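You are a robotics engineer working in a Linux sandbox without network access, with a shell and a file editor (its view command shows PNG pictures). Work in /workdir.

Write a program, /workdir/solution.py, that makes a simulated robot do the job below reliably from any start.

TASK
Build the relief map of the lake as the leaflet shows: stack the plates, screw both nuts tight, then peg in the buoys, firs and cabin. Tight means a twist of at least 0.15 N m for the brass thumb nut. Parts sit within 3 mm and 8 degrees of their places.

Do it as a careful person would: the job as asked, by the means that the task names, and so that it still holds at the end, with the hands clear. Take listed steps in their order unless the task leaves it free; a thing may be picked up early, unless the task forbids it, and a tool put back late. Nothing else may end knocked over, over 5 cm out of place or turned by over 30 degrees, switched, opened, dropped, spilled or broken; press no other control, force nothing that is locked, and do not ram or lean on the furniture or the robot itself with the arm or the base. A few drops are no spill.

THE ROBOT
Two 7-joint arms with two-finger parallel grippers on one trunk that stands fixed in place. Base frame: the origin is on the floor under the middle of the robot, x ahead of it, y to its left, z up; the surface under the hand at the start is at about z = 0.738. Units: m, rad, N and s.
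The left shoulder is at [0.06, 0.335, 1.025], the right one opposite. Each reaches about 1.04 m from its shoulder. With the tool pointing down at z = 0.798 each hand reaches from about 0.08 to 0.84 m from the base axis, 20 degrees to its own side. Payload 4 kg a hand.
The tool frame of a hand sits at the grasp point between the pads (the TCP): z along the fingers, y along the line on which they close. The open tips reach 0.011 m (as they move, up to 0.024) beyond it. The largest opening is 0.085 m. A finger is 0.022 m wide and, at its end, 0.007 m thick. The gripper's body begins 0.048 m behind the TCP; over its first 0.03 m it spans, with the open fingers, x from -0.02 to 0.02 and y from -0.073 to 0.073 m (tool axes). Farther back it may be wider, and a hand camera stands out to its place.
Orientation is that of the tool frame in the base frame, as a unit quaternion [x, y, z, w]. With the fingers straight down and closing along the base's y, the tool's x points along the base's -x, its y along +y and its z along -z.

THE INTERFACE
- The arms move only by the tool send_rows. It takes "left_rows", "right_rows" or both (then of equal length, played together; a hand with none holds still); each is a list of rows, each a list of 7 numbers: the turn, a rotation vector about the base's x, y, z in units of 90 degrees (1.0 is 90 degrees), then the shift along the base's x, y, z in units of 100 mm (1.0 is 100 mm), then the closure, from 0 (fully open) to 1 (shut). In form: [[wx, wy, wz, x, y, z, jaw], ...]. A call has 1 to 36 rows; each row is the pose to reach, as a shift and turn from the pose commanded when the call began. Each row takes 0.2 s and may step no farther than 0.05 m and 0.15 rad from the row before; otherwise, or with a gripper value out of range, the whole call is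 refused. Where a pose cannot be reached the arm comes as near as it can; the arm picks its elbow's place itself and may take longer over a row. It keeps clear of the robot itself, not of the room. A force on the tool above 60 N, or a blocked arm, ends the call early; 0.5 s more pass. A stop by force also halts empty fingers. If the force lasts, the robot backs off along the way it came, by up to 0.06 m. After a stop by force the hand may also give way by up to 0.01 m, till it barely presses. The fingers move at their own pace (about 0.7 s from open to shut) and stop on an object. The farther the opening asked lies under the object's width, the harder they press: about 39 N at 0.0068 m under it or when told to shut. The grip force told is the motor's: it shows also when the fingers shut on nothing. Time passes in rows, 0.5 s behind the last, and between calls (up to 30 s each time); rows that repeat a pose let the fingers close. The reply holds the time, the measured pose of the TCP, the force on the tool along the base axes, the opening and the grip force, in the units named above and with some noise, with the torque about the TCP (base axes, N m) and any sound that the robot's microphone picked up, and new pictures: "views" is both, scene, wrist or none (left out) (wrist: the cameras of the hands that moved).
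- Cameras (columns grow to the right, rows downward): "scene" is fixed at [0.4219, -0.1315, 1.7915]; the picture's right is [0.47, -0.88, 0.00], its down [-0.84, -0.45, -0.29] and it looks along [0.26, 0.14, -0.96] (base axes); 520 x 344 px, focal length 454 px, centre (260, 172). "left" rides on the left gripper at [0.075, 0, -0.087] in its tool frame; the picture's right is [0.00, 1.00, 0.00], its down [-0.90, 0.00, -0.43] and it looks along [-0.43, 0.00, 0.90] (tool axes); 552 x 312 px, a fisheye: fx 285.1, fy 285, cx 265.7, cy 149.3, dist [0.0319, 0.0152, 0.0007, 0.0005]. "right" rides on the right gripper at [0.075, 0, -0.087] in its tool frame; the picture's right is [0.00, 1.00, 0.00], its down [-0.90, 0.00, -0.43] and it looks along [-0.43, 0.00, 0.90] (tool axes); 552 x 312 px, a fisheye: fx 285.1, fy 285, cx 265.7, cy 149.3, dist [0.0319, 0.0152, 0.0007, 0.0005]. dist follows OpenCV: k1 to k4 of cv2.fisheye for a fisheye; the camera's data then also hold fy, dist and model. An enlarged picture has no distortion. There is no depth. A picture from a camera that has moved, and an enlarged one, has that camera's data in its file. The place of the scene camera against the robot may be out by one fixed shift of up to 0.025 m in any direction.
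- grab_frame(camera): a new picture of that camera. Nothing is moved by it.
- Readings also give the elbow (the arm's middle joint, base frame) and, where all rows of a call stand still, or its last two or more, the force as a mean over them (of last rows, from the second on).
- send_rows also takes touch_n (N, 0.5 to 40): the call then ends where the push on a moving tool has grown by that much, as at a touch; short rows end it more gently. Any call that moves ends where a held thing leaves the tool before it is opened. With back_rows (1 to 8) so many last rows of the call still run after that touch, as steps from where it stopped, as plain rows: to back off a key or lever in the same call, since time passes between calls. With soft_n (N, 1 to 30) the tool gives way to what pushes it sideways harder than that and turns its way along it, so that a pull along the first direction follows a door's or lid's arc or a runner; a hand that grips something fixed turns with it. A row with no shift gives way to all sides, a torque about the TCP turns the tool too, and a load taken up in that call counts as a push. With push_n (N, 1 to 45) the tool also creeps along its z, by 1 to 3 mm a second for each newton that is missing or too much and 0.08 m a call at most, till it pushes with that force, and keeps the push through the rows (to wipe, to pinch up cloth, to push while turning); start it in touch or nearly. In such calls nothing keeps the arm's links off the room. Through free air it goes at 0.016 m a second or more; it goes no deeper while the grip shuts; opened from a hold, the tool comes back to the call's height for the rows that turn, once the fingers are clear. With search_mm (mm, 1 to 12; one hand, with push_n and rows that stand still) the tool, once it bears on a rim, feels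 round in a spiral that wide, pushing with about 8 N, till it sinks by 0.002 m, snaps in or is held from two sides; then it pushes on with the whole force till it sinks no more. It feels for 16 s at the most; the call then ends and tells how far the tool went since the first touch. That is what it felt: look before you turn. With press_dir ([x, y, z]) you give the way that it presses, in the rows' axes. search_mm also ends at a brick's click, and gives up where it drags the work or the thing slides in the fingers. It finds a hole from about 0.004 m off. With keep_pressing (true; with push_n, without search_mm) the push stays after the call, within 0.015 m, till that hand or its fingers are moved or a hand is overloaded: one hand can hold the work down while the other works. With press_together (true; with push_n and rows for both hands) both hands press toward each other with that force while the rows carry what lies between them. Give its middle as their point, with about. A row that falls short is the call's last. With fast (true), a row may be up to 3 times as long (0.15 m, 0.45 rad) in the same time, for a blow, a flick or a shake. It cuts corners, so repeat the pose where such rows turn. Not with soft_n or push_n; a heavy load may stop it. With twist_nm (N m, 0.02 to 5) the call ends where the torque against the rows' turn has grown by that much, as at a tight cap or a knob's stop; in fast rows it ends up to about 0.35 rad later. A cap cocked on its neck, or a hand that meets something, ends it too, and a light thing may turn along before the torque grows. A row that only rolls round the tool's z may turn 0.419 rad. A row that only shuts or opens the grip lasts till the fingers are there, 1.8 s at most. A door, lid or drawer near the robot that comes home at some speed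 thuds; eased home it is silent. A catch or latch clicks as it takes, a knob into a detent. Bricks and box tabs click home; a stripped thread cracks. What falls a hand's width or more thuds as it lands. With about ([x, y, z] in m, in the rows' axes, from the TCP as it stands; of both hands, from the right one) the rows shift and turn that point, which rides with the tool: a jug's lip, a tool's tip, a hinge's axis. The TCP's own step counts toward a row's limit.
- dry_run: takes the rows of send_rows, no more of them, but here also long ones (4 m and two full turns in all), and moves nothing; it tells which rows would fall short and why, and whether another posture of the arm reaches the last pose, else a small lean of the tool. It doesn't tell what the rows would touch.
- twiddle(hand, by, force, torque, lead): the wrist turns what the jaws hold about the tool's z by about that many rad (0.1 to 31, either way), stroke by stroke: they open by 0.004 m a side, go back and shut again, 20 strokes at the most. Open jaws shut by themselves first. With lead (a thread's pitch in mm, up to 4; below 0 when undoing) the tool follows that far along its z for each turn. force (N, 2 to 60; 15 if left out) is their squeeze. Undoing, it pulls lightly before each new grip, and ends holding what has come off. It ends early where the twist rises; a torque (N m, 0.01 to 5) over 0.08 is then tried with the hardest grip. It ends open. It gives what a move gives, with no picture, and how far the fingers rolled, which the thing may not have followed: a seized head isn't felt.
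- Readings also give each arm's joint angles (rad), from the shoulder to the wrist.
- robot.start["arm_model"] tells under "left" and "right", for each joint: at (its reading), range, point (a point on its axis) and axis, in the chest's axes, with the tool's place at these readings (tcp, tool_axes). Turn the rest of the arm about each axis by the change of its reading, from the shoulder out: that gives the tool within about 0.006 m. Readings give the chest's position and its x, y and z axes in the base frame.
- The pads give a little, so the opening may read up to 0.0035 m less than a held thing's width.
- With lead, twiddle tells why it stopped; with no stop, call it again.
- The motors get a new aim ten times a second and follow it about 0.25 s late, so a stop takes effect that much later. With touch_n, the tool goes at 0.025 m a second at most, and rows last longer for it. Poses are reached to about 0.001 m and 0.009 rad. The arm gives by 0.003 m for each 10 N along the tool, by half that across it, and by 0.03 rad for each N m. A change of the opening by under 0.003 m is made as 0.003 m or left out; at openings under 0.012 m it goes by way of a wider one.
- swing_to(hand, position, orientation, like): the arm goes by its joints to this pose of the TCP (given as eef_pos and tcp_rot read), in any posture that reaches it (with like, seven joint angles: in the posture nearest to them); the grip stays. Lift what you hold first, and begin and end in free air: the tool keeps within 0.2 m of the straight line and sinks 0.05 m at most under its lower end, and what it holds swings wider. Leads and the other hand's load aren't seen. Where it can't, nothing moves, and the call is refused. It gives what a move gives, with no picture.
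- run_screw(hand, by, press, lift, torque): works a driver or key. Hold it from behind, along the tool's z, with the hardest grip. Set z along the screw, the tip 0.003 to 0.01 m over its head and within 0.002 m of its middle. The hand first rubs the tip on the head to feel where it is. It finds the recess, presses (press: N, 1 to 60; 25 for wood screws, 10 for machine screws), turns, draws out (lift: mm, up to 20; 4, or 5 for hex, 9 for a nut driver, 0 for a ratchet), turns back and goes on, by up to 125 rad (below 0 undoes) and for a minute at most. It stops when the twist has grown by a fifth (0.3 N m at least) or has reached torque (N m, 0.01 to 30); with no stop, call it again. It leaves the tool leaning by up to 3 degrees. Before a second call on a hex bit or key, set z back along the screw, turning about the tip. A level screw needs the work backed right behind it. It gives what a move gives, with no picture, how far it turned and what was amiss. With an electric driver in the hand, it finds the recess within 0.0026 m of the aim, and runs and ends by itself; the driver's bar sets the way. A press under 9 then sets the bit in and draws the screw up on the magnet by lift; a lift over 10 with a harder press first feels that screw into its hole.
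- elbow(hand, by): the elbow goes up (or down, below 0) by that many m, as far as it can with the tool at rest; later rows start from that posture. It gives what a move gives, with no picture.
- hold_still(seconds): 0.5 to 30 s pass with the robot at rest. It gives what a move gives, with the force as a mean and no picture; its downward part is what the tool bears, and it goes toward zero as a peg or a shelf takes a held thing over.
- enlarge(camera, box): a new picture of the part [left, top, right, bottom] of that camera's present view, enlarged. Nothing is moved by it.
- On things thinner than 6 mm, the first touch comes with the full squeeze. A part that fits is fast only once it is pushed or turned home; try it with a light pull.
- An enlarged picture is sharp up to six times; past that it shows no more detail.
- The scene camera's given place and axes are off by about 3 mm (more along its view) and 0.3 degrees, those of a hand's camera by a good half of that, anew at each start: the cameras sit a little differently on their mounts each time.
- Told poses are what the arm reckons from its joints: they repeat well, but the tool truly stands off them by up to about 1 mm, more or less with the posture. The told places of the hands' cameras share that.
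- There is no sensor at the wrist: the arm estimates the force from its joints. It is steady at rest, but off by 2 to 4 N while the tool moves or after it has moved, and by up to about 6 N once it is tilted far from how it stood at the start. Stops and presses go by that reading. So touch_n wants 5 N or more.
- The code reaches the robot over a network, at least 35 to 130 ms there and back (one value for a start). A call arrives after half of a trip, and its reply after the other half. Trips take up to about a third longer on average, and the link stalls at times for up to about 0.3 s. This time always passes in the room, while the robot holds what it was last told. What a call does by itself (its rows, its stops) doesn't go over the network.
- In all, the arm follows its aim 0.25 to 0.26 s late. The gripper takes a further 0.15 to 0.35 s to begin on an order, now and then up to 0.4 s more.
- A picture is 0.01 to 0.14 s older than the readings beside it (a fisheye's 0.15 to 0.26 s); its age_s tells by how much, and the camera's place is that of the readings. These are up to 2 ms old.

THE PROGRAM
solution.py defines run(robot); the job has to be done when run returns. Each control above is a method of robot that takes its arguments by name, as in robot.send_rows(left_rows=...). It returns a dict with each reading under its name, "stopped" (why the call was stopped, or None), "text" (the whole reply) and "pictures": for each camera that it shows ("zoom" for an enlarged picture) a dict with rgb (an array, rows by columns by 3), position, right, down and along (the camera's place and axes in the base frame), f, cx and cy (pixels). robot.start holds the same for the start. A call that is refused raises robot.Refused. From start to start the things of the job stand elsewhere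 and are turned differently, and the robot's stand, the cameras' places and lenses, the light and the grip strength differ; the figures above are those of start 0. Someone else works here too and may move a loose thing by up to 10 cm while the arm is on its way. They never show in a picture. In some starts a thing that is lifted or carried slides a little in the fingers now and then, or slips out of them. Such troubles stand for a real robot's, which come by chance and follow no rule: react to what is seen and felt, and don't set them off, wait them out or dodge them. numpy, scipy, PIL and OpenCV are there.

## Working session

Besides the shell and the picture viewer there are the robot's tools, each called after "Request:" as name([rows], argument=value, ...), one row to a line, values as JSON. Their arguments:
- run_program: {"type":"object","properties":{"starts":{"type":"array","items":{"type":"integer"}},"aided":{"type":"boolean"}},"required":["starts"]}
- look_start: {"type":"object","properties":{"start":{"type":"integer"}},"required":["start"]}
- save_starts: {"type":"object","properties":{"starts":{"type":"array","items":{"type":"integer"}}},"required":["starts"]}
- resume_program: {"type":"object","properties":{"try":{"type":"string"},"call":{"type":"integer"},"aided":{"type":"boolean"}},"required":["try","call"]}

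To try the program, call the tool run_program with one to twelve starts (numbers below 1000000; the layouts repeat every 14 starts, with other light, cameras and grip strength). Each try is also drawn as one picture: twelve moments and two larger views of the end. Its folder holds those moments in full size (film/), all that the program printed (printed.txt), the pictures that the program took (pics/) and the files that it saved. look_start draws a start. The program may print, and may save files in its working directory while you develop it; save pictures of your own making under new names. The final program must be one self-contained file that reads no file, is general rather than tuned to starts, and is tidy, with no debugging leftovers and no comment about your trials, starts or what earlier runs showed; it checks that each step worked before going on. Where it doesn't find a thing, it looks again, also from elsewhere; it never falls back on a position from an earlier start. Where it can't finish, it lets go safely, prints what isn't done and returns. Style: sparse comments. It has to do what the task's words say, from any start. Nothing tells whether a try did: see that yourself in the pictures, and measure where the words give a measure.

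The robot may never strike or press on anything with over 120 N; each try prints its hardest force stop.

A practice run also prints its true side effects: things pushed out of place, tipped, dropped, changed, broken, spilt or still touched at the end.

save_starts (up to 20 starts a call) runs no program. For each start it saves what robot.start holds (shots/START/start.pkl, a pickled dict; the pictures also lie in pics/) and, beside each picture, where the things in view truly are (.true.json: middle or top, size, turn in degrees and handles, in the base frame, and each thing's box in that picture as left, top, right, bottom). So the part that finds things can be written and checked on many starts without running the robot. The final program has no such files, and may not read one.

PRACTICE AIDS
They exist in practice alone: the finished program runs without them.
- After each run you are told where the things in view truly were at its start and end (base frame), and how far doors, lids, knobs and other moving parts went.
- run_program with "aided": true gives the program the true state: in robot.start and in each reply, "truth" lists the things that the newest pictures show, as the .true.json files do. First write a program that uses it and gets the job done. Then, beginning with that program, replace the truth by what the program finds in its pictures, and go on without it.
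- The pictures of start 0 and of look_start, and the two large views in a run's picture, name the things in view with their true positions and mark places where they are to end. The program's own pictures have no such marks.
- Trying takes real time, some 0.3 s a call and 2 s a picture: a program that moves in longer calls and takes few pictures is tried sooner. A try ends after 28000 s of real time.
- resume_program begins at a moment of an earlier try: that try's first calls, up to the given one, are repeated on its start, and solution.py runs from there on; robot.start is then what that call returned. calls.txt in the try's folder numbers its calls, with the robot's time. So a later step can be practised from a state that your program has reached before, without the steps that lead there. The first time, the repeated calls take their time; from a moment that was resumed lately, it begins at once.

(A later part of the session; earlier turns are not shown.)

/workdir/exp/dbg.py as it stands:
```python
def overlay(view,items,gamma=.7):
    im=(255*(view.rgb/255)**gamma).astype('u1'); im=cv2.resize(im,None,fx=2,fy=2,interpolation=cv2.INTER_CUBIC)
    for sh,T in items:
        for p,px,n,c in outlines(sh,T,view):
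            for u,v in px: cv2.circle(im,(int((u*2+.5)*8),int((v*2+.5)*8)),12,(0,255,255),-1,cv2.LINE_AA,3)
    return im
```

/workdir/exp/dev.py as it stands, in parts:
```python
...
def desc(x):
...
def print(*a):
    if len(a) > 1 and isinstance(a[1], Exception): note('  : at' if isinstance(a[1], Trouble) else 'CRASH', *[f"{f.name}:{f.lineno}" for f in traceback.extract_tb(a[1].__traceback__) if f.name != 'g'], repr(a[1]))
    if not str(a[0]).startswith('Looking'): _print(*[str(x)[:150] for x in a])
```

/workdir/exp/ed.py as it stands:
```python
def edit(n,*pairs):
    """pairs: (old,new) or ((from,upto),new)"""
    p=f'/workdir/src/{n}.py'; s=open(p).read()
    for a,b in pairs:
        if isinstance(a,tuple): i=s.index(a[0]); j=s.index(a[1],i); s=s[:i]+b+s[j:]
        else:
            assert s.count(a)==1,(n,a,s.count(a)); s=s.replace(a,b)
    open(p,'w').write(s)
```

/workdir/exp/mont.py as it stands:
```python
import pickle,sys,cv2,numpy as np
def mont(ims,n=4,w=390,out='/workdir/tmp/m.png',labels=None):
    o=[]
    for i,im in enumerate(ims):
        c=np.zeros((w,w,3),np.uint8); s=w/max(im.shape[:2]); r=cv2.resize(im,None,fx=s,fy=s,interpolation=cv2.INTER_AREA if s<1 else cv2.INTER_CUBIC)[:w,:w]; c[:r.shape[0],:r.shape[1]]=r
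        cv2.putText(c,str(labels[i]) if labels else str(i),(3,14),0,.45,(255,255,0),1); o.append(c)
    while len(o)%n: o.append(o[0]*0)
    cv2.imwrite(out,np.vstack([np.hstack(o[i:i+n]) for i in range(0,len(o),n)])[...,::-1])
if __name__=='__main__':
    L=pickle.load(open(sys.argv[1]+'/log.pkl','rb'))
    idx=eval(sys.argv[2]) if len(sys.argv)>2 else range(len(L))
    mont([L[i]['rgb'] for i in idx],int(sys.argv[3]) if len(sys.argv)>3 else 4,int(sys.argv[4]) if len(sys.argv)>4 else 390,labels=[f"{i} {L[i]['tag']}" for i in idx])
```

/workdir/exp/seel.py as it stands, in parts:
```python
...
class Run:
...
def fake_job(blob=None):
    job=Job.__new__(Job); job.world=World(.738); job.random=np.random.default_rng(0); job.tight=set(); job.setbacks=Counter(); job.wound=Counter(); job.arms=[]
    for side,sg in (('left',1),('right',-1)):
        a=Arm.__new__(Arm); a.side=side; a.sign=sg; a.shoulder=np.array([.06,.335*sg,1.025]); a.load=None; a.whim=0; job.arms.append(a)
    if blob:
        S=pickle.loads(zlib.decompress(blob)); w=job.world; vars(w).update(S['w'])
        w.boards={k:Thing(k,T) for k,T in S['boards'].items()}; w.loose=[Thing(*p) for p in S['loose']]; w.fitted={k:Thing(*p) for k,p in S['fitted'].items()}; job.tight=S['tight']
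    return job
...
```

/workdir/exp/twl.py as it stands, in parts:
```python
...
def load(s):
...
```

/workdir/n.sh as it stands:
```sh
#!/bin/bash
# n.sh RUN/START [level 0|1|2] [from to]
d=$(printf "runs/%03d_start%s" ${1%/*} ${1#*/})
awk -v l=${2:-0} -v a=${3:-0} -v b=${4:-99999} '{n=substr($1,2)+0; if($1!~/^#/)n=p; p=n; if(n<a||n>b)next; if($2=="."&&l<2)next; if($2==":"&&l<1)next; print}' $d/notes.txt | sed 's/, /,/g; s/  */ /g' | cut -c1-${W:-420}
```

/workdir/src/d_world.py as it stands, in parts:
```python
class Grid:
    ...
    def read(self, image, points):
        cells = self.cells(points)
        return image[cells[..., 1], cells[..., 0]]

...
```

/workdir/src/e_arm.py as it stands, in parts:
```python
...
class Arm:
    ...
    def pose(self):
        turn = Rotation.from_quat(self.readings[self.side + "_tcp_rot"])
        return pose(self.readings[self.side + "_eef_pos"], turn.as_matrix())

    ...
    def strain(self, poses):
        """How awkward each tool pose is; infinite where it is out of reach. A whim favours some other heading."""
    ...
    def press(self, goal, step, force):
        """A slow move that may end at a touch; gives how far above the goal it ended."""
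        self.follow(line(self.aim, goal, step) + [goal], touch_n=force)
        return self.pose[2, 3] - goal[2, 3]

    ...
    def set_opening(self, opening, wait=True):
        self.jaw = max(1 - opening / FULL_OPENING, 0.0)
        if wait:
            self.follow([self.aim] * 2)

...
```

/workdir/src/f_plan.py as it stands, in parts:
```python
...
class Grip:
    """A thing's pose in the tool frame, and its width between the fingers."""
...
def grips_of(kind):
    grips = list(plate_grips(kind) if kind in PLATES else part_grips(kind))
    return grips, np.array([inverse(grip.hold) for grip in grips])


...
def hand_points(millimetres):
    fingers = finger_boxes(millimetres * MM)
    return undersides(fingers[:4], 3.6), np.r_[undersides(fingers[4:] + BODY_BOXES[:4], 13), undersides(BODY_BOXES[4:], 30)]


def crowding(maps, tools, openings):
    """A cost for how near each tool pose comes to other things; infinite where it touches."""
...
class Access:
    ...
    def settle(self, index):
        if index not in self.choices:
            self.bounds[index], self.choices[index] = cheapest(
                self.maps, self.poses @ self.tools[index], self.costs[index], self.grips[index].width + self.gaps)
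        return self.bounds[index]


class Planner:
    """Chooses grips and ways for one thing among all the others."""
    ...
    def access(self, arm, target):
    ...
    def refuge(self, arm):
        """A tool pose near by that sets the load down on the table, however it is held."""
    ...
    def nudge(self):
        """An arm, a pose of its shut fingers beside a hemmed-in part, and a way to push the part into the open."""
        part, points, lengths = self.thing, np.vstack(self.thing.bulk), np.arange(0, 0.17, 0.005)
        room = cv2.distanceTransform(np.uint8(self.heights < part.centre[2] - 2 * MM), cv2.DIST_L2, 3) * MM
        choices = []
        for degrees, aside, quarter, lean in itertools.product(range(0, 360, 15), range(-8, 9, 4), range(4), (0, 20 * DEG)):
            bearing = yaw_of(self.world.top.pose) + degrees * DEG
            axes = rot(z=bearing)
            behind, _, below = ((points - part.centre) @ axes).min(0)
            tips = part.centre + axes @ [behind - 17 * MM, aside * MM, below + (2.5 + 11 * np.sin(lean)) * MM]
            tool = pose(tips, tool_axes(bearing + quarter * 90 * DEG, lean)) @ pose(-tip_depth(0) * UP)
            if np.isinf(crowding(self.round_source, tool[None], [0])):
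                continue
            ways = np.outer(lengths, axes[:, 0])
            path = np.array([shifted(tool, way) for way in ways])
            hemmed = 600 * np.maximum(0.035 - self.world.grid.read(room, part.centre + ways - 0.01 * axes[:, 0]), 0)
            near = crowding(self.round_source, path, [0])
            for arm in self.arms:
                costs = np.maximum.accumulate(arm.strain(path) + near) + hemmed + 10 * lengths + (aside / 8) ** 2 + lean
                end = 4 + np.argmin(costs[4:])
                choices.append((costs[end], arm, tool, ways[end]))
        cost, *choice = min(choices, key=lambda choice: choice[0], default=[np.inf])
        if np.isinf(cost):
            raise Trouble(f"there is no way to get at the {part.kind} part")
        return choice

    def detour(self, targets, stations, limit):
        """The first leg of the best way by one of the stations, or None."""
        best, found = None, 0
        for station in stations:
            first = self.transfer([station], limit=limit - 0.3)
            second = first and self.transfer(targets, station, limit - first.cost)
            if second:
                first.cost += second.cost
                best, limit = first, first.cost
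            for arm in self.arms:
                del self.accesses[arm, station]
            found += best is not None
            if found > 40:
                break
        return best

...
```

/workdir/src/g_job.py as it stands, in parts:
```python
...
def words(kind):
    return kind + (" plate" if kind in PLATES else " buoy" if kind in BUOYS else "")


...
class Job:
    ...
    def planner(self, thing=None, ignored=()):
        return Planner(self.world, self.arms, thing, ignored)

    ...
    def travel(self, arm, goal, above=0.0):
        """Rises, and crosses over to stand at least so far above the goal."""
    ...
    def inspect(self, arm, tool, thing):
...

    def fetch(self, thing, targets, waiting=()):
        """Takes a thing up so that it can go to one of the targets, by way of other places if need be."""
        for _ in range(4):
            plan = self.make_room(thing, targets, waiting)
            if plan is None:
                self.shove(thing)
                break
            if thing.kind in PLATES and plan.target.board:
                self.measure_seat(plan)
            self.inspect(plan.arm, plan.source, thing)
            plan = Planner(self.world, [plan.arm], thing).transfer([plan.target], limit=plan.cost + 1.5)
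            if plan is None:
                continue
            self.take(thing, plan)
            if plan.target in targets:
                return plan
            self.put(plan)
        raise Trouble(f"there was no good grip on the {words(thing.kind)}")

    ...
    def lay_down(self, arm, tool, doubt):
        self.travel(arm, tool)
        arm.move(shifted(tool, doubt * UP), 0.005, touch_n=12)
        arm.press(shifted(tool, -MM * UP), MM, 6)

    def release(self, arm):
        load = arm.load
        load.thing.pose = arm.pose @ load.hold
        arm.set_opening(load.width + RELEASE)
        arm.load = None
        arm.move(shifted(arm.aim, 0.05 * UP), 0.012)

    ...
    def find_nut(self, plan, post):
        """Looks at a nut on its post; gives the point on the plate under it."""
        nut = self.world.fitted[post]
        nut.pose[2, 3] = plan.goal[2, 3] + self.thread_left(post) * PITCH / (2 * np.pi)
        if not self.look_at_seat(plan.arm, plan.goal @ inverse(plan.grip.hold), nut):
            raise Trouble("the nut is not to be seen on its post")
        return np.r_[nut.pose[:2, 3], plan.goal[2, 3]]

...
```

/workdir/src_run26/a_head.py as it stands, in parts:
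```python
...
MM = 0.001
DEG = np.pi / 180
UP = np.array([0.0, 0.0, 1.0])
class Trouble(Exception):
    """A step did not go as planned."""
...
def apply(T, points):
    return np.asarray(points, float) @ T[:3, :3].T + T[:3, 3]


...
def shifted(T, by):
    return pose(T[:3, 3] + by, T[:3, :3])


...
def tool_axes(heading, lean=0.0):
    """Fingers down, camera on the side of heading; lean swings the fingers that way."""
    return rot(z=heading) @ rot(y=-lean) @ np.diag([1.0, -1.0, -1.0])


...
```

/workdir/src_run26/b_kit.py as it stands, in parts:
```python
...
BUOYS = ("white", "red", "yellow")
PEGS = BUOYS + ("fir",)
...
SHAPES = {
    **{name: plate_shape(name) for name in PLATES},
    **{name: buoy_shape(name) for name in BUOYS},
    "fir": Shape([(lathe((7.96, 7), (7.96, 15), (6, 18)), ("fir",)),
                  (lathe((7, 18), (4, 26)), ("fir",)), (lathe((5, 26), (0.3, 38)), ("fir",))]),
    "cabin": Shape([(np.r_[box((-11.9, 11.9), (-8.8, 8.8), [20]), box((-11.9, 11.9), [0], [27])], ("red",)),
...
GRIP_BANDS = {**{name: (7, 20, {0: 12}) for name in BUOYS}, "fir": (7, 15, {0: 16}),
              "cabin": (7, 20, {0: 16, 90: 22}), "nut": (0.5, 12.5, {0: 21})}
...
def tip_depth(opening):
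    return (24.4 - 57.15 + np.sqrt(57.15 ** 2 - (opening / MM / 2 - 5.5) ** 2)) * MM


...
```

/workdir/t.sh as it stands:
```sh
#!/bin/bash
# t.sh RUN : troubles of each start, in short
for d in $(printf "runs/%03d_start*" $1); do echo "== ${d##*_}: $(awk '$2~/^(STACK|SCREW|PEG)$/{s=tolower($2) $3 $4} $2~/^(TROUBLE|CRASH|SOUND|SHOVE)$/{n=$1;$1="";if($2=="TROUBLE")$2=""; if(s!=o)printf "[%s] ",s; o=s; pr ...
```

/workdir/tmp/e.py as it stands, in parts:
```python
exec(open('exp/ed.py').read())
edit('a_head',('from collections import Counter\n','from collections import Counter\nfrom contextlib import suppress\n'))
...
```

```bash
cd /workdir && ./t.sh 27 | sed 's/there was no good grip on/NG/g; s/there is no way to get at/NW/g; s/SOUND {.heard.: .thud.}/thud/g; s/ buoy//g; s/nut is not to be seen on its post/NS/g' | cut -c1-1100; grep -h SKIPPED runs/027_*/notes.txt | cut -c1-150
```

```text
== start64: [screw(-85,-55)] #382 LADDER 34.9 T....; [screw(85,55)] #406 thud; #406 DROP nut lake; #438 SHOVE nut@[717, 31, 750]; #438 NW nut part; #479 NG nut; #501 SHOVE nut@[715, 37, 762]tilt90; #501 NW nut part; #523 SHOVE nut@[721, 25, 762]tilt90; #523 NW nut part; #554 SHOVE nut@[711, 32, 760]tilt89; #554 NW nut part; #576 SHOVE nut@[715, 38, 761]tilt90; #576 NW nut part; #598 SHOVE nut@[719, 34, 768]tilt139; #598 NW nut part; #620 SHOVE nut@[724, 33, 761]tilt90; #620 NW nut part; 
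== start65: [stackteal] #167 white has slipped; [screw(-85,-55)] #431 LADDER 30.5 TT..T; [screw(85,55)] #463 DROP nut lake; #505 SHOVE nut@[722, 93, 769]tilt90; #505 NW nut part; #610 nut is not on its post; #659"; #685 SHOVE nut@[798, -6, 755]tilt88; #689 NW nut part; #715 SHOVE nut@[801, -18, 754]tilt92; #715 NW nut part; #741 SHOVE nut@[801, -18, 754]tilt91; #741 NW nut part; #763 SHOVE nut@[799, -11, 744]; #763 NW nut part; #789 SHOVE nut@[801, -18, 754]tilt91; #789 NW nut part; 
== start66: [stackpurple] #62 left arm was stopped: stopped in row 8 (left hand): held thi; [stackblue] #123 right hand did not arrive: stopped in row 5 (right hand): he; [screw(-85,-55)] #501 LADDER 39.5 ..T..; [screw(85,55)] #532 DROP nut gap; #606 right hand did not arrive: out of reach; [peg(white,purple,(-15.4000,8.8000))] #832 DROP white lake; #855 SHOVE white@[760, 26, 753]tilt90; #855 NW white part; #877 SHOVE white@[760, 25, 753]tilt90; #877 NW white part; #954 white does not go in; #1012 left arm was stopped: stopped in row 7 (left hand): held thi; #1035 SKIPPED white@[573, 475, 739]tilt90; [peg(yellow,blue,(54.5500,-6.0000))] #1078 DROP yellow lake; #1101 SHOVE yellow@[738, 7, 754]tilt65; #1101 NW yellow part; #1123 SHOVE yellow@[739, 8, 754]tilt64; #1123 NW yellow part; #1145 SHOVE yellow@[738, 8, 753]tilt62; #1145 NW yellow part; #1167 SHOVE yellow@[738, 8, 753]tilt62; #1167 NW yellow part; #1189 SKIPPED yellow@[738, 7, 754]tilt65; [peg(white,teal,(54.0000,-26.5000))] #1189 SHOVE white@[737, 44, 753]tilt90; #1189 NW white part; #1211 SHOVE white@[1032, 245, 733]; #1211 N
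== start67: [stackteal] #161 left hand did not arrive: stopped in row 16 (left hand): for; [screw(-85,-55)] #401 LADDER 26.5 ..T..; [screw(85,55)] #440 right hand did not arrive: out of reach; #691 nut is not tight; [peg(white,purple,(-15.4000,8.8000))] #776 DROP white gap; [peg(yellow,blue,(54.5500,-6.0000))] #868 DROP yellow lake; [peg(white,teal,(54.0000,-26.5000))] #959 SHOVE white@[646, 77, 756]tilt90; #970 NG white; #992 SHOVE white@[665, 101, 757]tilt90; #1002 NG white; #1024 SHOVE white@[664, 99, 757]tilt90; #1034 NG white; [peg(red,teal,(33.5500,34.6000))] #1162 DROP red gap; #1176 swing_to was refused: it found no way there; nothing moved; #1199 SHOVE red@[638, -17, 756]tilt90; #1209 NG red; [peg(fir,green,(53,60))] #1335 DROP fir gap; [peg(fir,green,(-88,57))] #1383 SHOVE fir@[658, 62, 759]tilt90; #1394 NG fir; [peg(fir,green,(-90,-24))] #1528 DROP fir lake; #1550 SHOVE fir@[742, 59, 800]tilt105; #1550 NW fir part; #1577 SHOVE fir@[746, 54, 786]tilt72; #1577 NW fir part; #1599 SHOVE fir@[742, 58, 800]tilt105; #1599 NW fir part; #1621 SHOVE fir@[743, 58, 800]tilt105; #1621 
== start68: [stackpurple] #76 left hand did not arrive: out of reach; #113 left hand did not arrive: stopped in row 8 (left hand): held; [screw(-85,-55)] #484 LADDER 25.7 T.T.T; [screw(85,55)] #536 thud; #536 DROP nut gap; #616 fingers missed nut; #643 NS; #669"; #695"; #721"; #747"; #773"; #799"; 
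== start69: [stackpurple] #37 left hand did not arrive: out of reach; [screw(-85,-55)] #417 LADDER 34.1 .....; [screw(85,55)] #448 thud; #448 DROP nut gap; #470 SHOVE nut@[641, -22, 753]tilt90; #480 NG nut; #502 SHOVE nut@[663, -89, 754]tilt90; #512 NG nut; #628 right hand did not arrive: out of reach; #693 NS; #719"; #745"; #771"; #797"; #823"; 
== start70: [screw(-85,-55)] #243 nut has moved; #419 LADDER 24.4 TT..T; [screw(85,55)] #443 thud; #443 DROP nut gap; #469 SHOVE white@[593, 35, 736]tilt90; #480 NG white; #607 fingers missed nut; #634 NS; #660"; #686"; #712"; #738"; #764"; 
== start71: [screw(-85,-55)] #208 nut has moved; #409 LADDER 25.4 T.TT.; [screw(85,55)] #433 DROP nut lake; [peg(yellow,blue,(54.5500,-6.0000))] #722 DROP yellow gap; [peg(red,teal,(33.5500,34.6000))] #867 thud; #867 DROP red gap; [peg(yellow,teal,(-35.9500,40.0000))] #917 SHOVE yellow@[636, 60, 742]tilt90; #927 NG yellow; #949 SHOVE yellow@[648, 81, 742]tilt90; #959 NG yellow; #981 SHOVE yellow@[649, 87, 741]tilt90; #991 NG yellow; #1035 SHOVE yellow@[641, 100, 741]tilt90; #1046 NG yellow; [peg(fir,green,(53,60))] #1147 DROP fir lake; #1169 SHOVE fir@[726, 101, 758]tilt76; #1169 NW fir part; #1191 SHOVE fir@[726, 102, 756]tilt73; #1191 NW fir part; #1213 SHOVE fir@[724, 102, 756]tilt67; #1213 NW fir part; #1235 SHOVE fir@[726, 102, 758]tilt75; #1235 NW fir part; #1257 SKIPPED fir@[724, 102, 756]tilt67; [peg(fir,green,(-88,57))] #1313 fir does not sit in its hole; [peg(fir,green,(-90,-24))] #1351 DROP fir lake; #1373 SHOVE fir@[703, 91, 766]tilt90; #1373 NW fir part; #1395 SHOVE fir@[702, 90, 766]tilt90; #1395 NW fir part; #1417 SHOVE fir@[703, 92, 770]tilt105; #1417 NW fir part; #14
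== start72: [screw(-85,-55)] #441 LADDER 38.0 T....; #524 nut is not tight; #732"; [screw(85,55)] #804 DROP nut lake; #827 SHOVE nut@[762, 96, 786]tilt90; #836 NG nut; #859 SHOVE nut@[760, 72, 786]tilt90; #868 NG nut; #891 SHOVE nut@[757, 78, 785]tilt80; #900 NG nut; [peg(yellow,blue,(54.5500,-6.0000))] #1158 DROP yellow lake; [peg(white,purple,(-15.4000,8.8000))] #1180 SHOVE white@[724, 116, 758]tilt90; #1180 NW white part; #1202 SHOVE white@[724, 116, 758]tilt90; #1202 NW white part; #1224 SHOVE white@[724, 115, 757]tilt90; #1224 NW white part; #1246 SHOVE white@[724, 116, 757]tilt90; #1246 NW white part; #1268 SHOVE white@[724, 116, 757]tilt90; #1268 NW white part; #1290 SKIPPED white@[724, 116, 757]tilt90; [peg(yellow,blue,(54.5500,-6.0000))] #1290 SHOVE yellow@[713, 73, 757]tilt90; #1290 NW yellow part; #1312 SHOVE yellow@[713, 73, 757]tilt90; #1312 NW yellow part; #1334 SHOVE yellow@[712, 73, 757]tilt90; #1334 NW yellow part; #1356 SHOVE yellow@[713, 75, 759]tilt84; #1356 NW yellow part; #1378 SKIPPED yellow@[713, 73, 757]tilt90; [peg(red,teal,(33.5500,34.6000))] #1421 DROP red
== start73: [stackblue] #163 left hand did not arrive: out of reach; [screw(-85,-55)] #457 LADDER 25.3 .....; [screw(85,55)] #481 DROP nut lake; #543 no nut is to be seen; #605"; #667"; #693 nut part is not where it was; #755 no nut is to be seen; #817"; #879"; #941"; 
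#1035 TROUBLE SKIPPED white@[573, 475, 739]tilt90
#1189 TROUBLE SKIPPED yellow@[738, 7, 754]tilt65
#1299 TROUBLE SKIPPED white@[1032, 244, 733]
#1596 TROUBLE SKIPPED fir@[748, 1, 761]tilt76
#1808 TROUBLE SKIPPED fir@[777, 88, 779]tilt90
#1643 TROUBLE SKIPPED fir@[742, 59, 800]tilt105
#1257 TROUBLE SKIPPED fir@[724, 102, 756]tilt67
#1461 TROUBLE SKIPPED fir@[705, 86, 758]tilt90
#1603 TROUBLE SKIPPED cabin@[646, 169, 736]
#1290 TROUBLE SKIPPED white@[724, 116, 757]tilt90
#1378 TROUBLE SKIPPED yellow@[713, 73, 757]tilt90
#1651 TROUBLE SKIPPED fir@[740, 88, 771]tilt105
```

```bash
cd /workdir && cat exp/dev.py; for r in 18 19 20 21 22 23 24 25 26 27; do grep -H -E "TROUBLE.*(slipped|left the tool|slid too)" runs/0${r}_*/notes.txt | sed 's/runs\/0//; s/\/notes.txt//; s/TROUBLE//' | cut -c1-110; done
```

```text
import pickle, time, traceback, sys
np.set_printoptions(suppress=True, linewidth=220)
LOG = {'views': [], 'fits': [], 'n': 0, 'calls': 0, 'txt': [], 'states': []}
def note(*a):
    LOG['txt'].append(f"#{LOG['calls']} " + ' '.join(str(x) for x in a))
def mm(v): return np.round(np.array(v) / MM, 1).tolist()
def dpose(A, B): return f"d{mm(A[:3,3]-B[:3,3])} r{np.round(rotvec(A[:3,:3]@B[:3,:3].T)/DEG,1).tolist()}"
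CAP = 3300
class Cap(BaseException): pass
_call = Arm.call
def call(self, control, **k):
    LOG['calls'] += 1
    r = _call(self, control, **k)
    LOG.setdefault('t0', r.get('time') or 0)
    if (r.get('time') or 0) > LOG['t0'] + CAP: raise Cap('time cap')
    h = self.side
    if control == 'enlarge':
        r['pictures']['zoom']['n'] = LOG['n']; LOG['n'] += 1
    else:
        rows = k.get(h + '_rows')
        note('  .', h[0], control if not rows else f'rows{len(rows)}', {a: b for a, b in k.items() if isinstance(b, (int, float))} or '', 't', r.get('time'),
             mm(self.pose[:3, 3]), 'F', r.get(h + '_wrist_force'), 'T', r.get(h + '_ft_torque'), 'w', round(self.opening / MM, 1), r.get(h + '_grasp_force'), r['stopped'] or '')
        dj = self.joints - self.postures(self.pose[None])[0]
        if abs(dj).max() > .9 or control == 'swing_to': note('  . JOINTS', self.joints.round(1).tolist(), dj.round(1).tolist())
        snd = {a: b for a, b in r.items() if 'sound' in a or 'heard' in a or 'thud' in str(b)[:200]}
        if snd: note('SOUND', str(snd)[:150])
        if control == 'twiddle' or r['stopped'] or 'push_n' in k: note('  . TEXT', r['text'][:r['text'].find('time:')][:500], {a: b for a, b in r.items() if a not in self.robot.start})
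    return r
Arm.call = call
_init = View.__init__
def init(self, picture, *a):
    _init(self, picture, *a)
    self.id = len(LOG['views'])
    LOG['views'].append(({k: v for k, v in picture.items() if k != 'rgb'}, a, LOG['calls']))
View.__init__ = init
_fit = fit
def fit(shape, guess, views, *a, **k):
    T, q = _fit(shape, guess, views, *a, **k)
    name = next((n for n, s in SHAPES.items() if s is shape), 'pads')
    by = sys._getframe(1).f_code.co_name
    if by != 'explain':
        note('  : fit', len(LOG['fits']), by, name, [v.id for v in views], f'q{q:.2f}', dpose(T, guess))
        LOG['fits'].append((name, guess, T, [v.id for v in views], a, k))
    return T, q
fit = fit
def desc(x):
    if isinstance(x, Thing): return f"{x.kind}@{np.round(x.pose[:3,3]/MM).astype(int).tolist()}" + ('' if x.upright else f'tilt{tilt_of(x.pose)/DEG:.0f}')
    if isinstance(x, Plan):
        G = x.target.in_world()[x.choice or 0] @ inverse(x.grip.hold)
        o = lambda T: f"h{heading_of(T)/DEG:.0f} l{np.arctan2(T[2,0],-T[2,2])/DEG:.0f}"
        return f"[{x.arm.side} c{x.cost:.1f} g{x.grip.cost:.1f} w{x.grip.width/MM:.0f} {o(x.source)} -> {x.target.board.kind if x.target.board else 'table'} {np.round(G[:2,3]/MM).astype(int).tolist()} {o(G)}]"
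    if isinstance(x, (list, tuple)): return '(' + ','.join(desc(y) for y in x) + ')'
    if isinstance(x, float): return f'{x:.4f}'
    return str(x) if isinstance(x, (str, bool, int, np.bool_)) else ''
def trace(cls, name, before=False, state=False):
    if not hasattr(cls, name): return
    f = getattr(cls, name)
    def g(self, *a, **k):
        if before: note(name.upper(), *map(desc, a))
        t = time.process_time()
        r = f(self, *a, **k)
        if not before: note(' ' + name, *map(desc, a), '=', desc(r), f'{time.process_time()-t:.0f}s')
        if state:
            note('  : state', len(LOG['states']))
            LOG['states'].append((LOG['calls'], __import__('zlib').compress(pickle.dumps(dict(
                w={k: v for k, v in vars(self.world).items() if k not in ('boards', 'loose', 'fitted')},
                boards={k: v.pose for k, v in self.world.boards.items()}, loose=[(p.kind, p.pose) for p in self.world.loose],
                fitted={k: (p.kind, p.pose) for k, p in self.world.fitted.items()}, tight=self.tight, wound=self.wound,
                arms=[{k: getattr(a, k) for k in ('told_mount', 'mount', 'balance', 'aim', 'jaw')} | {'lens': {k: v for k, v in a.lens.items() if k != 'rgb'}} for a in self.arms])))))
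        if name == 'survey': note(' world', round(self.world.table, 4), *map(desc, list(self.world.boards.values()) + self.world.loose))
        return r
    setattr(cls, name, g)
for n in ('stack', 'clear_away', 'screw', 'peg', 'take', 'recover'): trace(Job, n, before=True, state=n != 'take')
trace(Job, 'survey', state=True)
for n in ('plan',): trace(Job, n)
trace(Arm, 'press'); trace(Arm, 'roll'); trace(Job, 'shove', before=True); trace(World, 'refine_part')
_tinit = Trouble.__init__
def tinit(self, *a): _tinit(self, *a); note('TROUBLE', *a)
Trouble.__init__ = tinit
def restore(job, blob):
    S = pickle.loads(__import__('zlib').decompress(blob)); w = job.world; vars(w).update(S['w'])
    w.boards = {k: Thing(k, T) for k, T in S['boards'].items()}; w.loose = [Thing(*p) for p in S['loose']]; w.fitted = {k: Thing(*p) for k, p in S['fitted'].items()}
    job.tight = S['tight']; job.wound = S.get('wound', Counter())
    for a, d in zip(job.arms, S['arms']): vars(a).update(d); a.lens['rgb'] = np.zeros((312, 552, 3)); job.calibrated.add(a)
def logged(f):
    def run(robot):
        try: f(robot)
        except (Exception, Cap): print(traceback.format_exc()[-150:]); note(*[f"{f.name}:{f.lineno}" for f in traceback.extract_tb(sys.exc_info()[2])], repr(sys.exc_info()[1]))
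        finally:
            pickle.dump(LOG, open('log.pkl', 'wb')); open('notes.txt', 'w').write('\n'.join(LOG['txt']) + '\n')
    return run
if 'run' in globals(): run = logged(run)
_print = print
def print(*a):
    if len(a) > 1 and isinstance(a[1], Exception): note('  : at' if isinstance(a[1], Trouble) else 'CRASH', *[f"{f.name}:{f.lineno}" for f in traceback.extract_tb(a[1].__traceback__) if f.name != 'g'], repr(a[1]))
    if not str(a[0]).startswith('Looking'): _print(*[str(x)[:150] for x in a])
18_start1:#245  the green plate has slipped
18_start4:#104  the purple plate has slipped
18_start8:#215  the right hand did not arrive: stopped in row 18 (right hand): the held thing left the tool; t
19_start30:#127  the left hand did not arrive: stopped in row 8 (left hand): the held thing left the tool; the
19_start30:#187  the left hand did not arrive: stopped in row 9 (left hand): the held thing left the tool; the
19_start35:#1250  the fir has slipped
19_start35:#1324  the fir has slipped
19_start35:#1371  the fir has slipped
19_start35:#1419  the fir has slipped
19_start35:#1467  the fir has slipped
19_start35:#1515  the fir has slipped
19_start35:#1563  the fir has slipped
19_start36:#216  the teal plate has slipped
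19_start36:#2422  the white buoy has slipped
21_start44:#257  the green plate has slid too far
21_start45:#36  the left hand did not arrive: stopped in row 10 (left hand): the held thing left the tool; the
21_start45:#73  the left hand did not arrive: stopped in row 5 (left hand): the held thing left the tool; the 
21_start48:#88  the left hand did not arrive: stopped in row 12 (left hand): the held thing left the tool; the
21_start50:#215  the green plate has slid too far
21_start52:#140  the left hand did not arrive: stopped in row 7 (left hand): the held thing left the tool; the
25_start48:#37  the right hand did not arrive: stopped in row 8 (right hand): the held thing left the tool; th
25_start48:#628  the right hand did not arrive: stopped in row 19 (right hand): the held thing left the tool; 
26_start54:#80  the left hand did not arrive: stopped in row 8 (left hand): the held thing left the tool; the 
26_start55:#47  the purple plate has slipped
26_start55:#148  the left hand did not arrive: stopped in row 7 (left hand): the held thing left the tool; the
26_start55:#207  the left hand did not arrive: stopped in row 24 (left hand): the held thing left the tool; th
26_start61:#762  the left arm was stopped: stopped in row 7 (left hand): the held thing left the tool; the com
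26_start61:#793  the left arm was stopped: stopped in row 3 (left hand): the held thing left the tool; the com
26_start61:#974  the fir has slid too far
26_start61:#1011  the right hand did not arrive: stopped in row 5 (right hand): the held thing left the tool; 
26_start61:#1136  the right hand did not arrive: stopped in row 20 (right hand): the held thing left the tool;
27_start65:#167  the white buoy has slipped
27_start66:#62  the left arm was stopped: stopped in row 8 (left hand): the held thing left the tool; the comm
27_start66:#123  the right hand did not arrive: stopped in row 5 (right hand): the held thing left the tool; t
27_start66:#1012  the left arm was stopped: stopped in row 7 (left hand): the held thing left the tool; the co
27_start68:#113  the left hand did not arrive: stopped in row 8 (left hand): the held thing left the tool; thegrep: runs/022_*/notes.txt: No such file or directory
```

```bash
cd /workdir && W=200 ./n.sh 27/67 2 143 168 | grep -v " : fit" | cut -c1-210; W=400 ./n.sh 27/67 0 0 200 | grep world | cut -c1-560
```

```text
#143 . l rows7 t 275.5 [596.8,23.1,845.5] F [3.1,0.7,-0.1] T [-0.26,0.71,0.11] w 12.0 26.8 
#144 . l rows15 {'touch_n': 12} t 279.1 [596.5,23.1,801.3] F [0.3,-0.2,0.3] T [0.04,0.17,0.02] w 12.0 27.1 
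#146 . l rows12 {'touch_n': 10} t 282.4 [596.9,22.7,791.4] F [1.6,-1.2,-0.3] T [0.14,0.4,0.19] w 12.0 26.7 
#146 press 0.0012 10 = -0.0005 0s
#148 . l rows7 {'touch_n': 7} t 284.6 [597.2,22.7,790.5] F [0.9,-1.6,2.5] T [0.07,0.27,0.34] w 12.0 26.6 
#148 press 0.0010 7 = 0.0011 0s
#149 . l rows2 t 286.0 [596.7,22.9,788.8] F [1.8,-1.1,-0.6] T [0.08,0.25,0.15] w 16.8 0.1 
#150 . l rows11 t 288.8 [597.1,23.2,839.2] F [2.2,0.9,-0.1] T [-0.05,0.58,-0.13] w 16.8 0.1 
#150 : state 6
#150 plan teal@[492,258,750] () = [left c1.1 g0.3 w27 h14 l-5 -> base [685,15] h91 l-5] 0s
#151 . l rows24 t 294.4 [709.8,17.4,856.3] F [-0.2,1.4,-0.1] T [-0.28,0.12,0.12] w 84.9 0.0 
#153 . l rows8 t 296.8 [654.7,14.9,856.6] F [1.0,0.3,-0.8] T [0.02,0.42,0.02] w 84.9 0.1 
#155 . l rows18 t 301.5 [477.1,281.3,826.2] F [1.3,-0.6,0.4] T [0.03,0.5,-0.07] w 84.9 0.0 
#157 . l rows8 t 303.9 [463.5,339.8,826.4] F [1.0,-1.3,-0.8] T [0.16,0.01,0.13] w 84.9 0.1 
#158 TAKE teal@[493,258,750] [left c1.1 g0.3 w27 h14 l-5 -> base [684,17] h91 l-5]
#159 . l rows5 t 306.1 [463.1,339.9,835.6] F [0.4,0.5,-0.4] T [-0.16,0.22,-0.05] w 34.7 0.0 
#160 . l rows7 t 308.1 [471.3,310.9,835.5] F [1.6,-0.4,-1.8] T [-0.24,0.52,0.02] w 34.7 0.1 
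#161 . l rows19 {'touch_n': 12} t 312.0 [471.1,310.8,781.8] F [0.9,0.0,0.8] T [-0.1,0.36,0.39] w 34.7 0.1 stopped in row 16 (left hand): the force on the tool changed by as much as was asked; the comm
#161 . TEXT {"left joints allow a turn about the tool's z of": [4.363,-3.84],'stopped in row 16 (left hand)': "the force on the tool changed by as much as was asked; the commanded pose now lies on the
#161 TROUBLE the left hand did not arrive: stopped in row 16 (left hand): the force on the tool changed by as much as was asked; the commanded pose now lies on the row's line,as far along as the tool 
#161 : at run:1982 stack:1812 fetch:1692 take:1623 move:1009 glide:1004 Trouble("the left hand did not arrive: stopped in row 16 (left hand): the force on the tool changed by as much as was asked; the
#161 RECOVER
#162 . l rows2 t 313.4 [471.2,310.8,781.8] F [1.6,0.0,-0.4] T [-0.11,0.37,0.39] w 40.0 0.0 
#163 . l rows7 t 315.4 [471.4,311.0,834.7] F [0.6,0.8,-1.0] T [-0.18,0.26,-0.07] w 40.0 0.0 
#164 . r rows2 t 316.4 [470.2,-459.6,1030.3] F [-1.9,-0.2,-0.1] T [0.1,-0.65,0.02] w 85.1 0.1 
#164 : state 7
#165 . l rows15 t 320.1 [560.2,269.8,1070.1] F [1.1,0.4,-0.1] T [-0.23,0.5,-0.26] w 85.1 0.1 
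#168 . l rows11 t 323.1 [750.0,269.9,1069.6] F [1.2,0.2,-0.9] T [-0.1,0.45,0.04] w 85.1 0.0 
#26 world 0.7504 purple@[740,312,750] blue@[570,-250,751] teal@[492,258,750] green@[732,-243,750] base@[739,26,752] rack@[574,22,749] leaflet@[892,12,751] white@[578,314,758] white@[477,53,750] cabin@[560,165,750] red@[502,96,750] red@[611,-127,750] yellow@[604,-282,759] yellow@[620,-105,750] fir@[690,275,759] fir@[715,-107,750] fir@[748,-268,762]tilt105 nut@[743,-492,750] nut@[442,-325,750]
#184 world 0.7497 purple@[740,25,764] blue@[740,25,772] teal@[570,292,750] green@[732,-243,750] base@[740,25,752] rack@[574,22,749] leaflet@[892,12,750] white@[477,53,750] white@[596,22,756] cabin@[560,165,750] red@[502,96,750] red@[611,-127,750] yellow@[596,-20,756] yellow@[620,-106,750] fir@[553,63,756] fir@[715,-107,750] fir@[748,-268,762]tilt105 nut@[743,-492,750] nut@[441,-325,750]
```

```bash
cd /workdir
cat > exp/lake.py <<'EOF'
exec(open('/workdir/exp/seel.py').read())
import re
cases=[]
for s in range(64,74):
    R=Run(f'27/{s}'); seen=[]
    for line in R.L['txt']:
        m=re.match(r'#(\d+) SHOVE (\w+)@\[(.*?)\]',line)
        if not m: continue
        c,k,p=int(m[1]),m[2],np.array(eval(m[3]))*MM
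        if any(k==k2 and np.linalg.norm(p-p2)<.02 for k2,p2 in seen): continue
        seen.append((k,p)); i=max(i for i,(cc,_) in enumerate(R.L['states']) if cc<=c)
        job=fake_job(R.L['states'][i][1]); w=job.world
        cand=[x for x in w.loose if x.kind==k]
        part=min(cand,key=lambda x:np.linalg.norm(x.pose[:3,3]-p))
        loc=apply(inverse(w.boards['base'].pose),part.centre)/MM
        if abs(loc[0])<100 and abs(loc[1])<70: cases.append((s,i,c,job,part,loc))
if __name__=='__main__':
    B0=dict(GRIP_BANDS)
    for s,i,c,job,part,loc in cases:
        out=[]; k=part.kind
        bands=[B0[k]]+([(0.5,7,{0:5}),(27,33,{0:8}) if k in BUOYS else (18,28,{0:13}) ] if k in PEGS else [])
        for b in bands:
            GRIP_BANDS[k]=b; grips_of.cache_clear(); o=[]
            for SLACK in (8*MM,4*MM,2*MM):
                p=job.planner(part); a=p.access(job.arms[0],p.here); a2=p.access(job.arms[1],p.here)
                best=min([x.settle(j)+x.grips[j].cost for x in (a,a2) for j in np.nonzero(np.isfinite(x.bounds))[0]],default=np.inf); o.append(f'{best:.1f}')
            out.append('/'.join(o))
        print(s,'state',i,'#',c,desc(part),(loc-[10,-6,12]).round().tolist(),out)
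EOF
python3 exp/lake.py
```

```text
64 state 11 # 438 nut@[723, 33, 762]tilt90 [-4.0, 5.0, 11.0] ['3.7/3.7/inf']
65 state 14 # 505 nut@[722, 93, 769]tilt90 [-4.0, -2.0, 10.0] ['inf/inf/inf']
66 state 20 # 855 white@[760, 26, 753]tilt90 [-8.0, 1.0, 6.0] ['inf/inf/inf', 'inf/inf/inf', 'inf/inf/inf']
66 state 32 # 1101 yellow@[738, 7, 754]tilt65 [1.0, -12.0, 15.0] ['inf/3.6/2.2', 'inf/inf/inf', '2.6/2.3/2.3']
66 state 40 # 1189 white@[737, 44, 753]tilt90 [-2.0, 3.0, 6.0] ['inf/inf/inf', 'inf/inf/inf', 'inf/inf/inf']
66 state 59 # 1508 fir@[748, 1, 762]tilt76 [21.0, -11.0, 19.0] ['inf/inf/inf', 'inf/inf/inf', 'inf/inf/inf']
66 state 70 # 1662 fir@[778, 80, 770]tilt45 [-58.0, 52.0, 40.0] ['inf/inf/inf', 'inf/inf/inf', 'inf/inf/inf']
67 state 49 # 1550 fir@[742, 59, 800]tilt105 [-56.0, 29.0, 29.0] ['inf/3.0/inf', '2.7/2.7/2.7', 'inf/inf/inf']
71 state 40 # 1169 fir@[726, 101, 758]tilt76 [-14.0, -5.0, 14.0] ['inf/inf/inf', 'inf/inf/inf', 'inf/inf/inf']
71 state 53 # 1373 fir@[703, 91, 766]tilt90 [6.0, 10.0, 16.0] ['inf/inf/inf', 'inf/inf/inf', 'inf/inf/inf']
72 state 16 # 827 nut@[762, 96, 786]tilt90 [8.0, 43.0, 34.0] ['inf/inf/inf']
72 state 18 # 859 nut@[760, 72, 786]tilt90 [18.0, 41.0, 34.0] ['inf/inf/inf']
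72 state 27 # 1180 white@[724, 116, 758]tilt90 [-2.0, -5.0, 6.0] ['inf/inf/inf', 'inf/inf/inf', 'inf/inf/inf']
72 state 37 # 1290 yellow@[713, 73, 757]tilt90 [5.0, 5.0, 6.0] ['inf/inf/inf', 'inf/inf/inf', 'inf/inf/inf']
72 state 53 # 1563 fir@[740, 88, 771]tilt105 [22.0, 5.0, 13.0] ['inf/inf/inf', 'inf/inf/inf', 'inf/inf/inf']
```

```bash
cd /workdir && cat src/a_head.py | sed -n 1,108p; python3 - <<'EOF'
import pickle
L=pickle.load(open('runs/026_start57/log.pkl','rb'))
print([t[:60] for t in L['txt'] if 'state' in t or 'SCREW' in t or 'PEG' in t][8:22])
EOF
```

```text
"""Builds the lake relief map: plates, thumb nuts, buoys, firs and cabin."""
import copy
import itertools
from collections import Counter
from contextlib import suppress
from dataclasses import dataclass
from functools import cache, cached_property

import cv2
import numpy as np
from numpy.linalg import inv as inverse
from scipy.ndimage import gaussian_filter1d, maximum_filter1d, uniform_filter1d
from scipy.spatial.distance import cdist
from scipy.spatial.transform import Rotation

MM = 0.001
DEG = np.pi / 180
UP = np.array([0.0, 0.0, 1.0])


class Trouble(Exception):
    """A step did not go as planned."""


# Poses are 4x4 matrices.

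def pose(p=(0, 0, 0), R=np.eye(3)):
    T = np.eye(4)
    T[:3, :3], T[:3, 3] = R, p
    return T


def rot(x=0.0, y=0.0, z=0.0):
    return cv2.Rodrigues(np.array([x, y, z], float))[0]


def rotvec(R):
    return Rotation.from_matrix(R).as_rotvec()


def apply(T, points):
    return np.asarray(points, float) @ T[:3, :3].T + T[:3, 3]


def apply_each(poses, points):
    return points @ poses[:, :3, :3].transpose(0, 2, 1) + poses[:, None, :3, 3]


def shifted(T, by):
    return pose(T[:3, 3] + by, T[:3, :3])


def turned(T, R, about):
    return pose(about + R @ (T[:3, 3] - about), R @ T[:3, :3])


def apart(A, B):
    return np.linalg.norm(A[:3, 3] - B[:3, 3]), np.linalg.norm(rotvec(A[:3, :3] @ B[:3, :3].T))


def close_to(A, B, distance, angle):
    shift, turn = apart(A, B)
    return shift < distance and turn < angle


def between(A, B, share):
    turn = rotvec(B[:3, :3] @ A[:3, :3].T)
    return pose(A[:3, 3] + share * (B[:3, 3] - A[:3, 3]), rot(*turn * share) @ A[:3, :3])


def yaw_of(T):
    return np.arctan2(T[1, 0], T[0, 0])


def tilt_of(T):
    return np.arccos(np.clip(T[2, 2], -1, 1))


def levelled(T):
    return pose(T[:3, 3], rot(z=yaw_of(T)))


def wrap(angle):
    return (angle + np.pi) % (2 * np.pi) - np.pi


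def tool_axes(heading, lean=0.0):
    """Fingers down, camera on the side of heading; lean swings the fingers that way."""
    return rot(z=heading) @ rot(y=-lean) @ np.diag([1.0, -1.0, -1.0])


def circle(count):
    angle = np.arange(count) * 2 * np.pi / count
    return np.c_[np.cos(angle), np.sin(angle)]


def rectangle(half_x, half_y):
    return np.array([[1, 1], [-1, 1], [-1, -1], [1, -1]]) * [half_x, half_y]


def box(x, y, z):
    return np.array(list(itertools.product(x, y, z)), float)


def at_height(points, z):
    return np.c_[points, np.full(len(points), z)]


['#204   : state 8', '#204 SCREW (-85,-55)', '#368   : state 9', '#368 SCREW (85,55)', '#591   : state 10', '#591 PEG (white,purple,(-15.4000,8.8000))', '#628   : state 11', '#628 PEG (red,blue,(-38.4500,-6.0000))', '#654   : state 12', '#654 PEG (yellow,blue,(54.5500,-6.0000))', '#680   : state 13', '#680 PEG (white,teal,(54.0000,-26.5000))', '#696   : state 14', '#733   : state 15']
```

```bash
cd /workdir && cp -r src src_run27 && python3 - <<'EOF'
exec(open('exp/ed.py').read())
edit('f_plan',('''    def detour(self''','''    def scoop(self):
        """An arm, a pose and an opening at which its fingers sink deepest astride a part, drawing it off the wall."""
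        part, choices = self.thing, []
        low, high, widths = GRIP_BANDS[part.kind]
        middle, width = apply(part.pose, (low + high) / 2 * MM * UP), widths[0] * MM
        axis = np.arctan2(part.pose[1, 2], part.pose[0, 2])
        for degrees, lean, aside in itertools.product(range(0, 360, 10), (-40, -20, 0, 20, 40), range(-7, 8)):
            R = tool_axes(axis + degrees * DEG, lean * DEG)
            askew, opening = abs(R[:, 1] @ part.pose[:3, 2]), width + 2 * abs(aside) * MM + SLACK
            if askew > 0.55:
                continue
            tool = pose(middle + aside * MM * R[:, 1], R) @ pose((8 * MM * np.sign(lean), 0, -tip_depth(width)))
            narrow, wide = (apply(tool, hand_points(round(gap / MM))[0]) for gap in (width, opening))
            sunk, astride = ((self.world.grid.read(self.heights, tips) - tips[:, 2]).max() for tips in (narrow, wide))
            over = narrow[:, 2].min() - middle[2]
            if over + astride < 0.4 * width and over + sunk < 3 * MM:
                cost = max(over + sunk, -5 * MM) / MM + (aside / 6) ** 2 + 8 * askew ** 2 + (lean / 50) ** 2
                cost += crowding(self.round_goal, shifted(tool, (astride + 9 * MM) * UP)[None], [opening])[0]
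                choices += [(cost + arm.strain(tool[None])[0], arm, shifted(tool, sunk * UP), opening) for arm in self.arms]
        cost, *choice = min(choices, key=lambda choice: choice[0], default=[np.inf])
        if np.isinf(cost):
            raise Trouble(f"there is no way to get at the {part.kind} part")
        return choice

    def detour(self'''))
edit('g_job',('''    def fetch(self''','''    def scoop(self, part):
        """Feels its way down either side of a sunken part, and lifts it out."""
        arm, tool, _ = self.planner(part).scoop()
        self.inspect(arm, tool, part)
        arm, tool, opening = Planner(self.world, [arm], part).scoop()
        arm.set_opening(opening, wait=False)
        self.travel(arm, tool, 0.04)
        for gap in (GRIP_BANDS[part.kind][2][0] * MM + MM, 0):
            arm.press(shifted(tool, -2 * MM * UP), 2 * MM, 6)
            arm.set_opening(gap)
        if arm.opening < 3 * MM:
            raise Trouble(f"the fingers missed the {words(part.kind)}")
        hold = inverse(arm.pose) @ part.pose
        hold[1, 3] -= apply(hold, SHAPES[part.kind].centre)[1]
        arm.load = Grip(hold, arm.opening, thing=part)
        self.lay_down(arm, self.planner(part).refuge(arm), 0.01)
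        self.release(arm)

    def fetch(self'''))
EOF
cat > tmp/l2.py <<'EOF'
__name__='x'
exec(open('/workdir/exp/lake.py').read())
for s,i,c,job,part,loc in cases:
    t=time.time()
    try:
        arm,tool,op=job.planner(part).scoop()
        lo,hi,wd=GRIP_BANDS[part.kind]; mid=apply(part.pose,(lo+hi)/2*MM*UP)
        tip=apply(tool,hand_points(wd[0])[0])[:,2].min()
        o=f'{arm.side} lean {np.arctan2(tool[2,0],-tool[2,2])/DEG:.0f} askew {np.arcsin(tool[:3,1]@part.pose[:3,2])/DEG:.0f} open {op/MM:.0f} tip-mid {(tip-mid[2])/MM:.1f}'
    except Trouble: o='none'
    print(s,desc(part),(loc-[10,-6,12]).round().tolist(),o,f'{time.time()-t:.0f}s')
EOF
python3 tmp/l2.py
```

```text
64 nut@[723, 33, 762]tilt90 [-4.0, 5.0, 11.0] left lean -40 askew -10 open 33 tip-mid -4.9 1s
65 nut@[722, 93, 769]tilt90 [-4.0, -2.0, 10.0] left lean 20 askew -10 open 39 tip-mid -5.5 1s
66 white@[760, 26, 753]tilt90 [-8.0, 1.0, 6.0] right lean -40 askew -0 open 30 tip-mid -4.3 0s
66 yellow@[738, 7, 754]tilt65 [1.0, -12.0, 15.0] left lean 20 askew -9 open 26 tip-mid -4.0 0s
66 white@[737, 44, 753]tilt90 [-2.0, 3.0, 6.0] none 0s
66 fir@[748, 1, 762]tilt76 [21.0, -11.0, 19.0] left lean 20 askew 19 open 36 tip-mid -6.0 0s
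66 fir@[778, 80, 770]tilt45 [-58.0, 52.0, 40.0] left lean 40 askew -27 open 38 tip-mid -5.7 0s
67 fir@[742, 59, 800]tilt105 [-56.0, 29.0, 29.0] left lean 20 askew -19 open 28 tip-mid -11.0 0s
71 fir@[726, 101, 758]tilt76 [-14.0, -5.0, 14.0] left lean 20 askew 29 open 30 tip-mid -3.6 0s
71 fir@[703, 91, 766]tilt90 [6.0, 10.0, 16.0] left lean -40 askew -20 open 24 tip-mid -2.2 0s
72 nut@[762, 96, 786]tilt90 [8.0, 43.0, 34.0] left lean 20 askew 10 open 41 tip-mid -5.4 1s
72 nut@[760, 72, 786]tilt90 [18.0, 41.0, 34.0] left lean -40 askew 10 open 39 tip-mid -6.3 1s
72 white@[724, 116, 758]tilt90 [-2.0, -5.0, 6.0] left lean -20 askew -20 open 20 tip-mid 2.9 0s
72 yellow@[713, 73, 757]tilt90 [5.0, 5.0, 6.0] right lean -40 askew -20 open 20 tip-mid 2.3 0s
72 fir@[740, 88, 771]tilt105 [22.0, 5.0, 13.0] left lean -40 askew -19 open 32 tip-mid -0.3 0s
```

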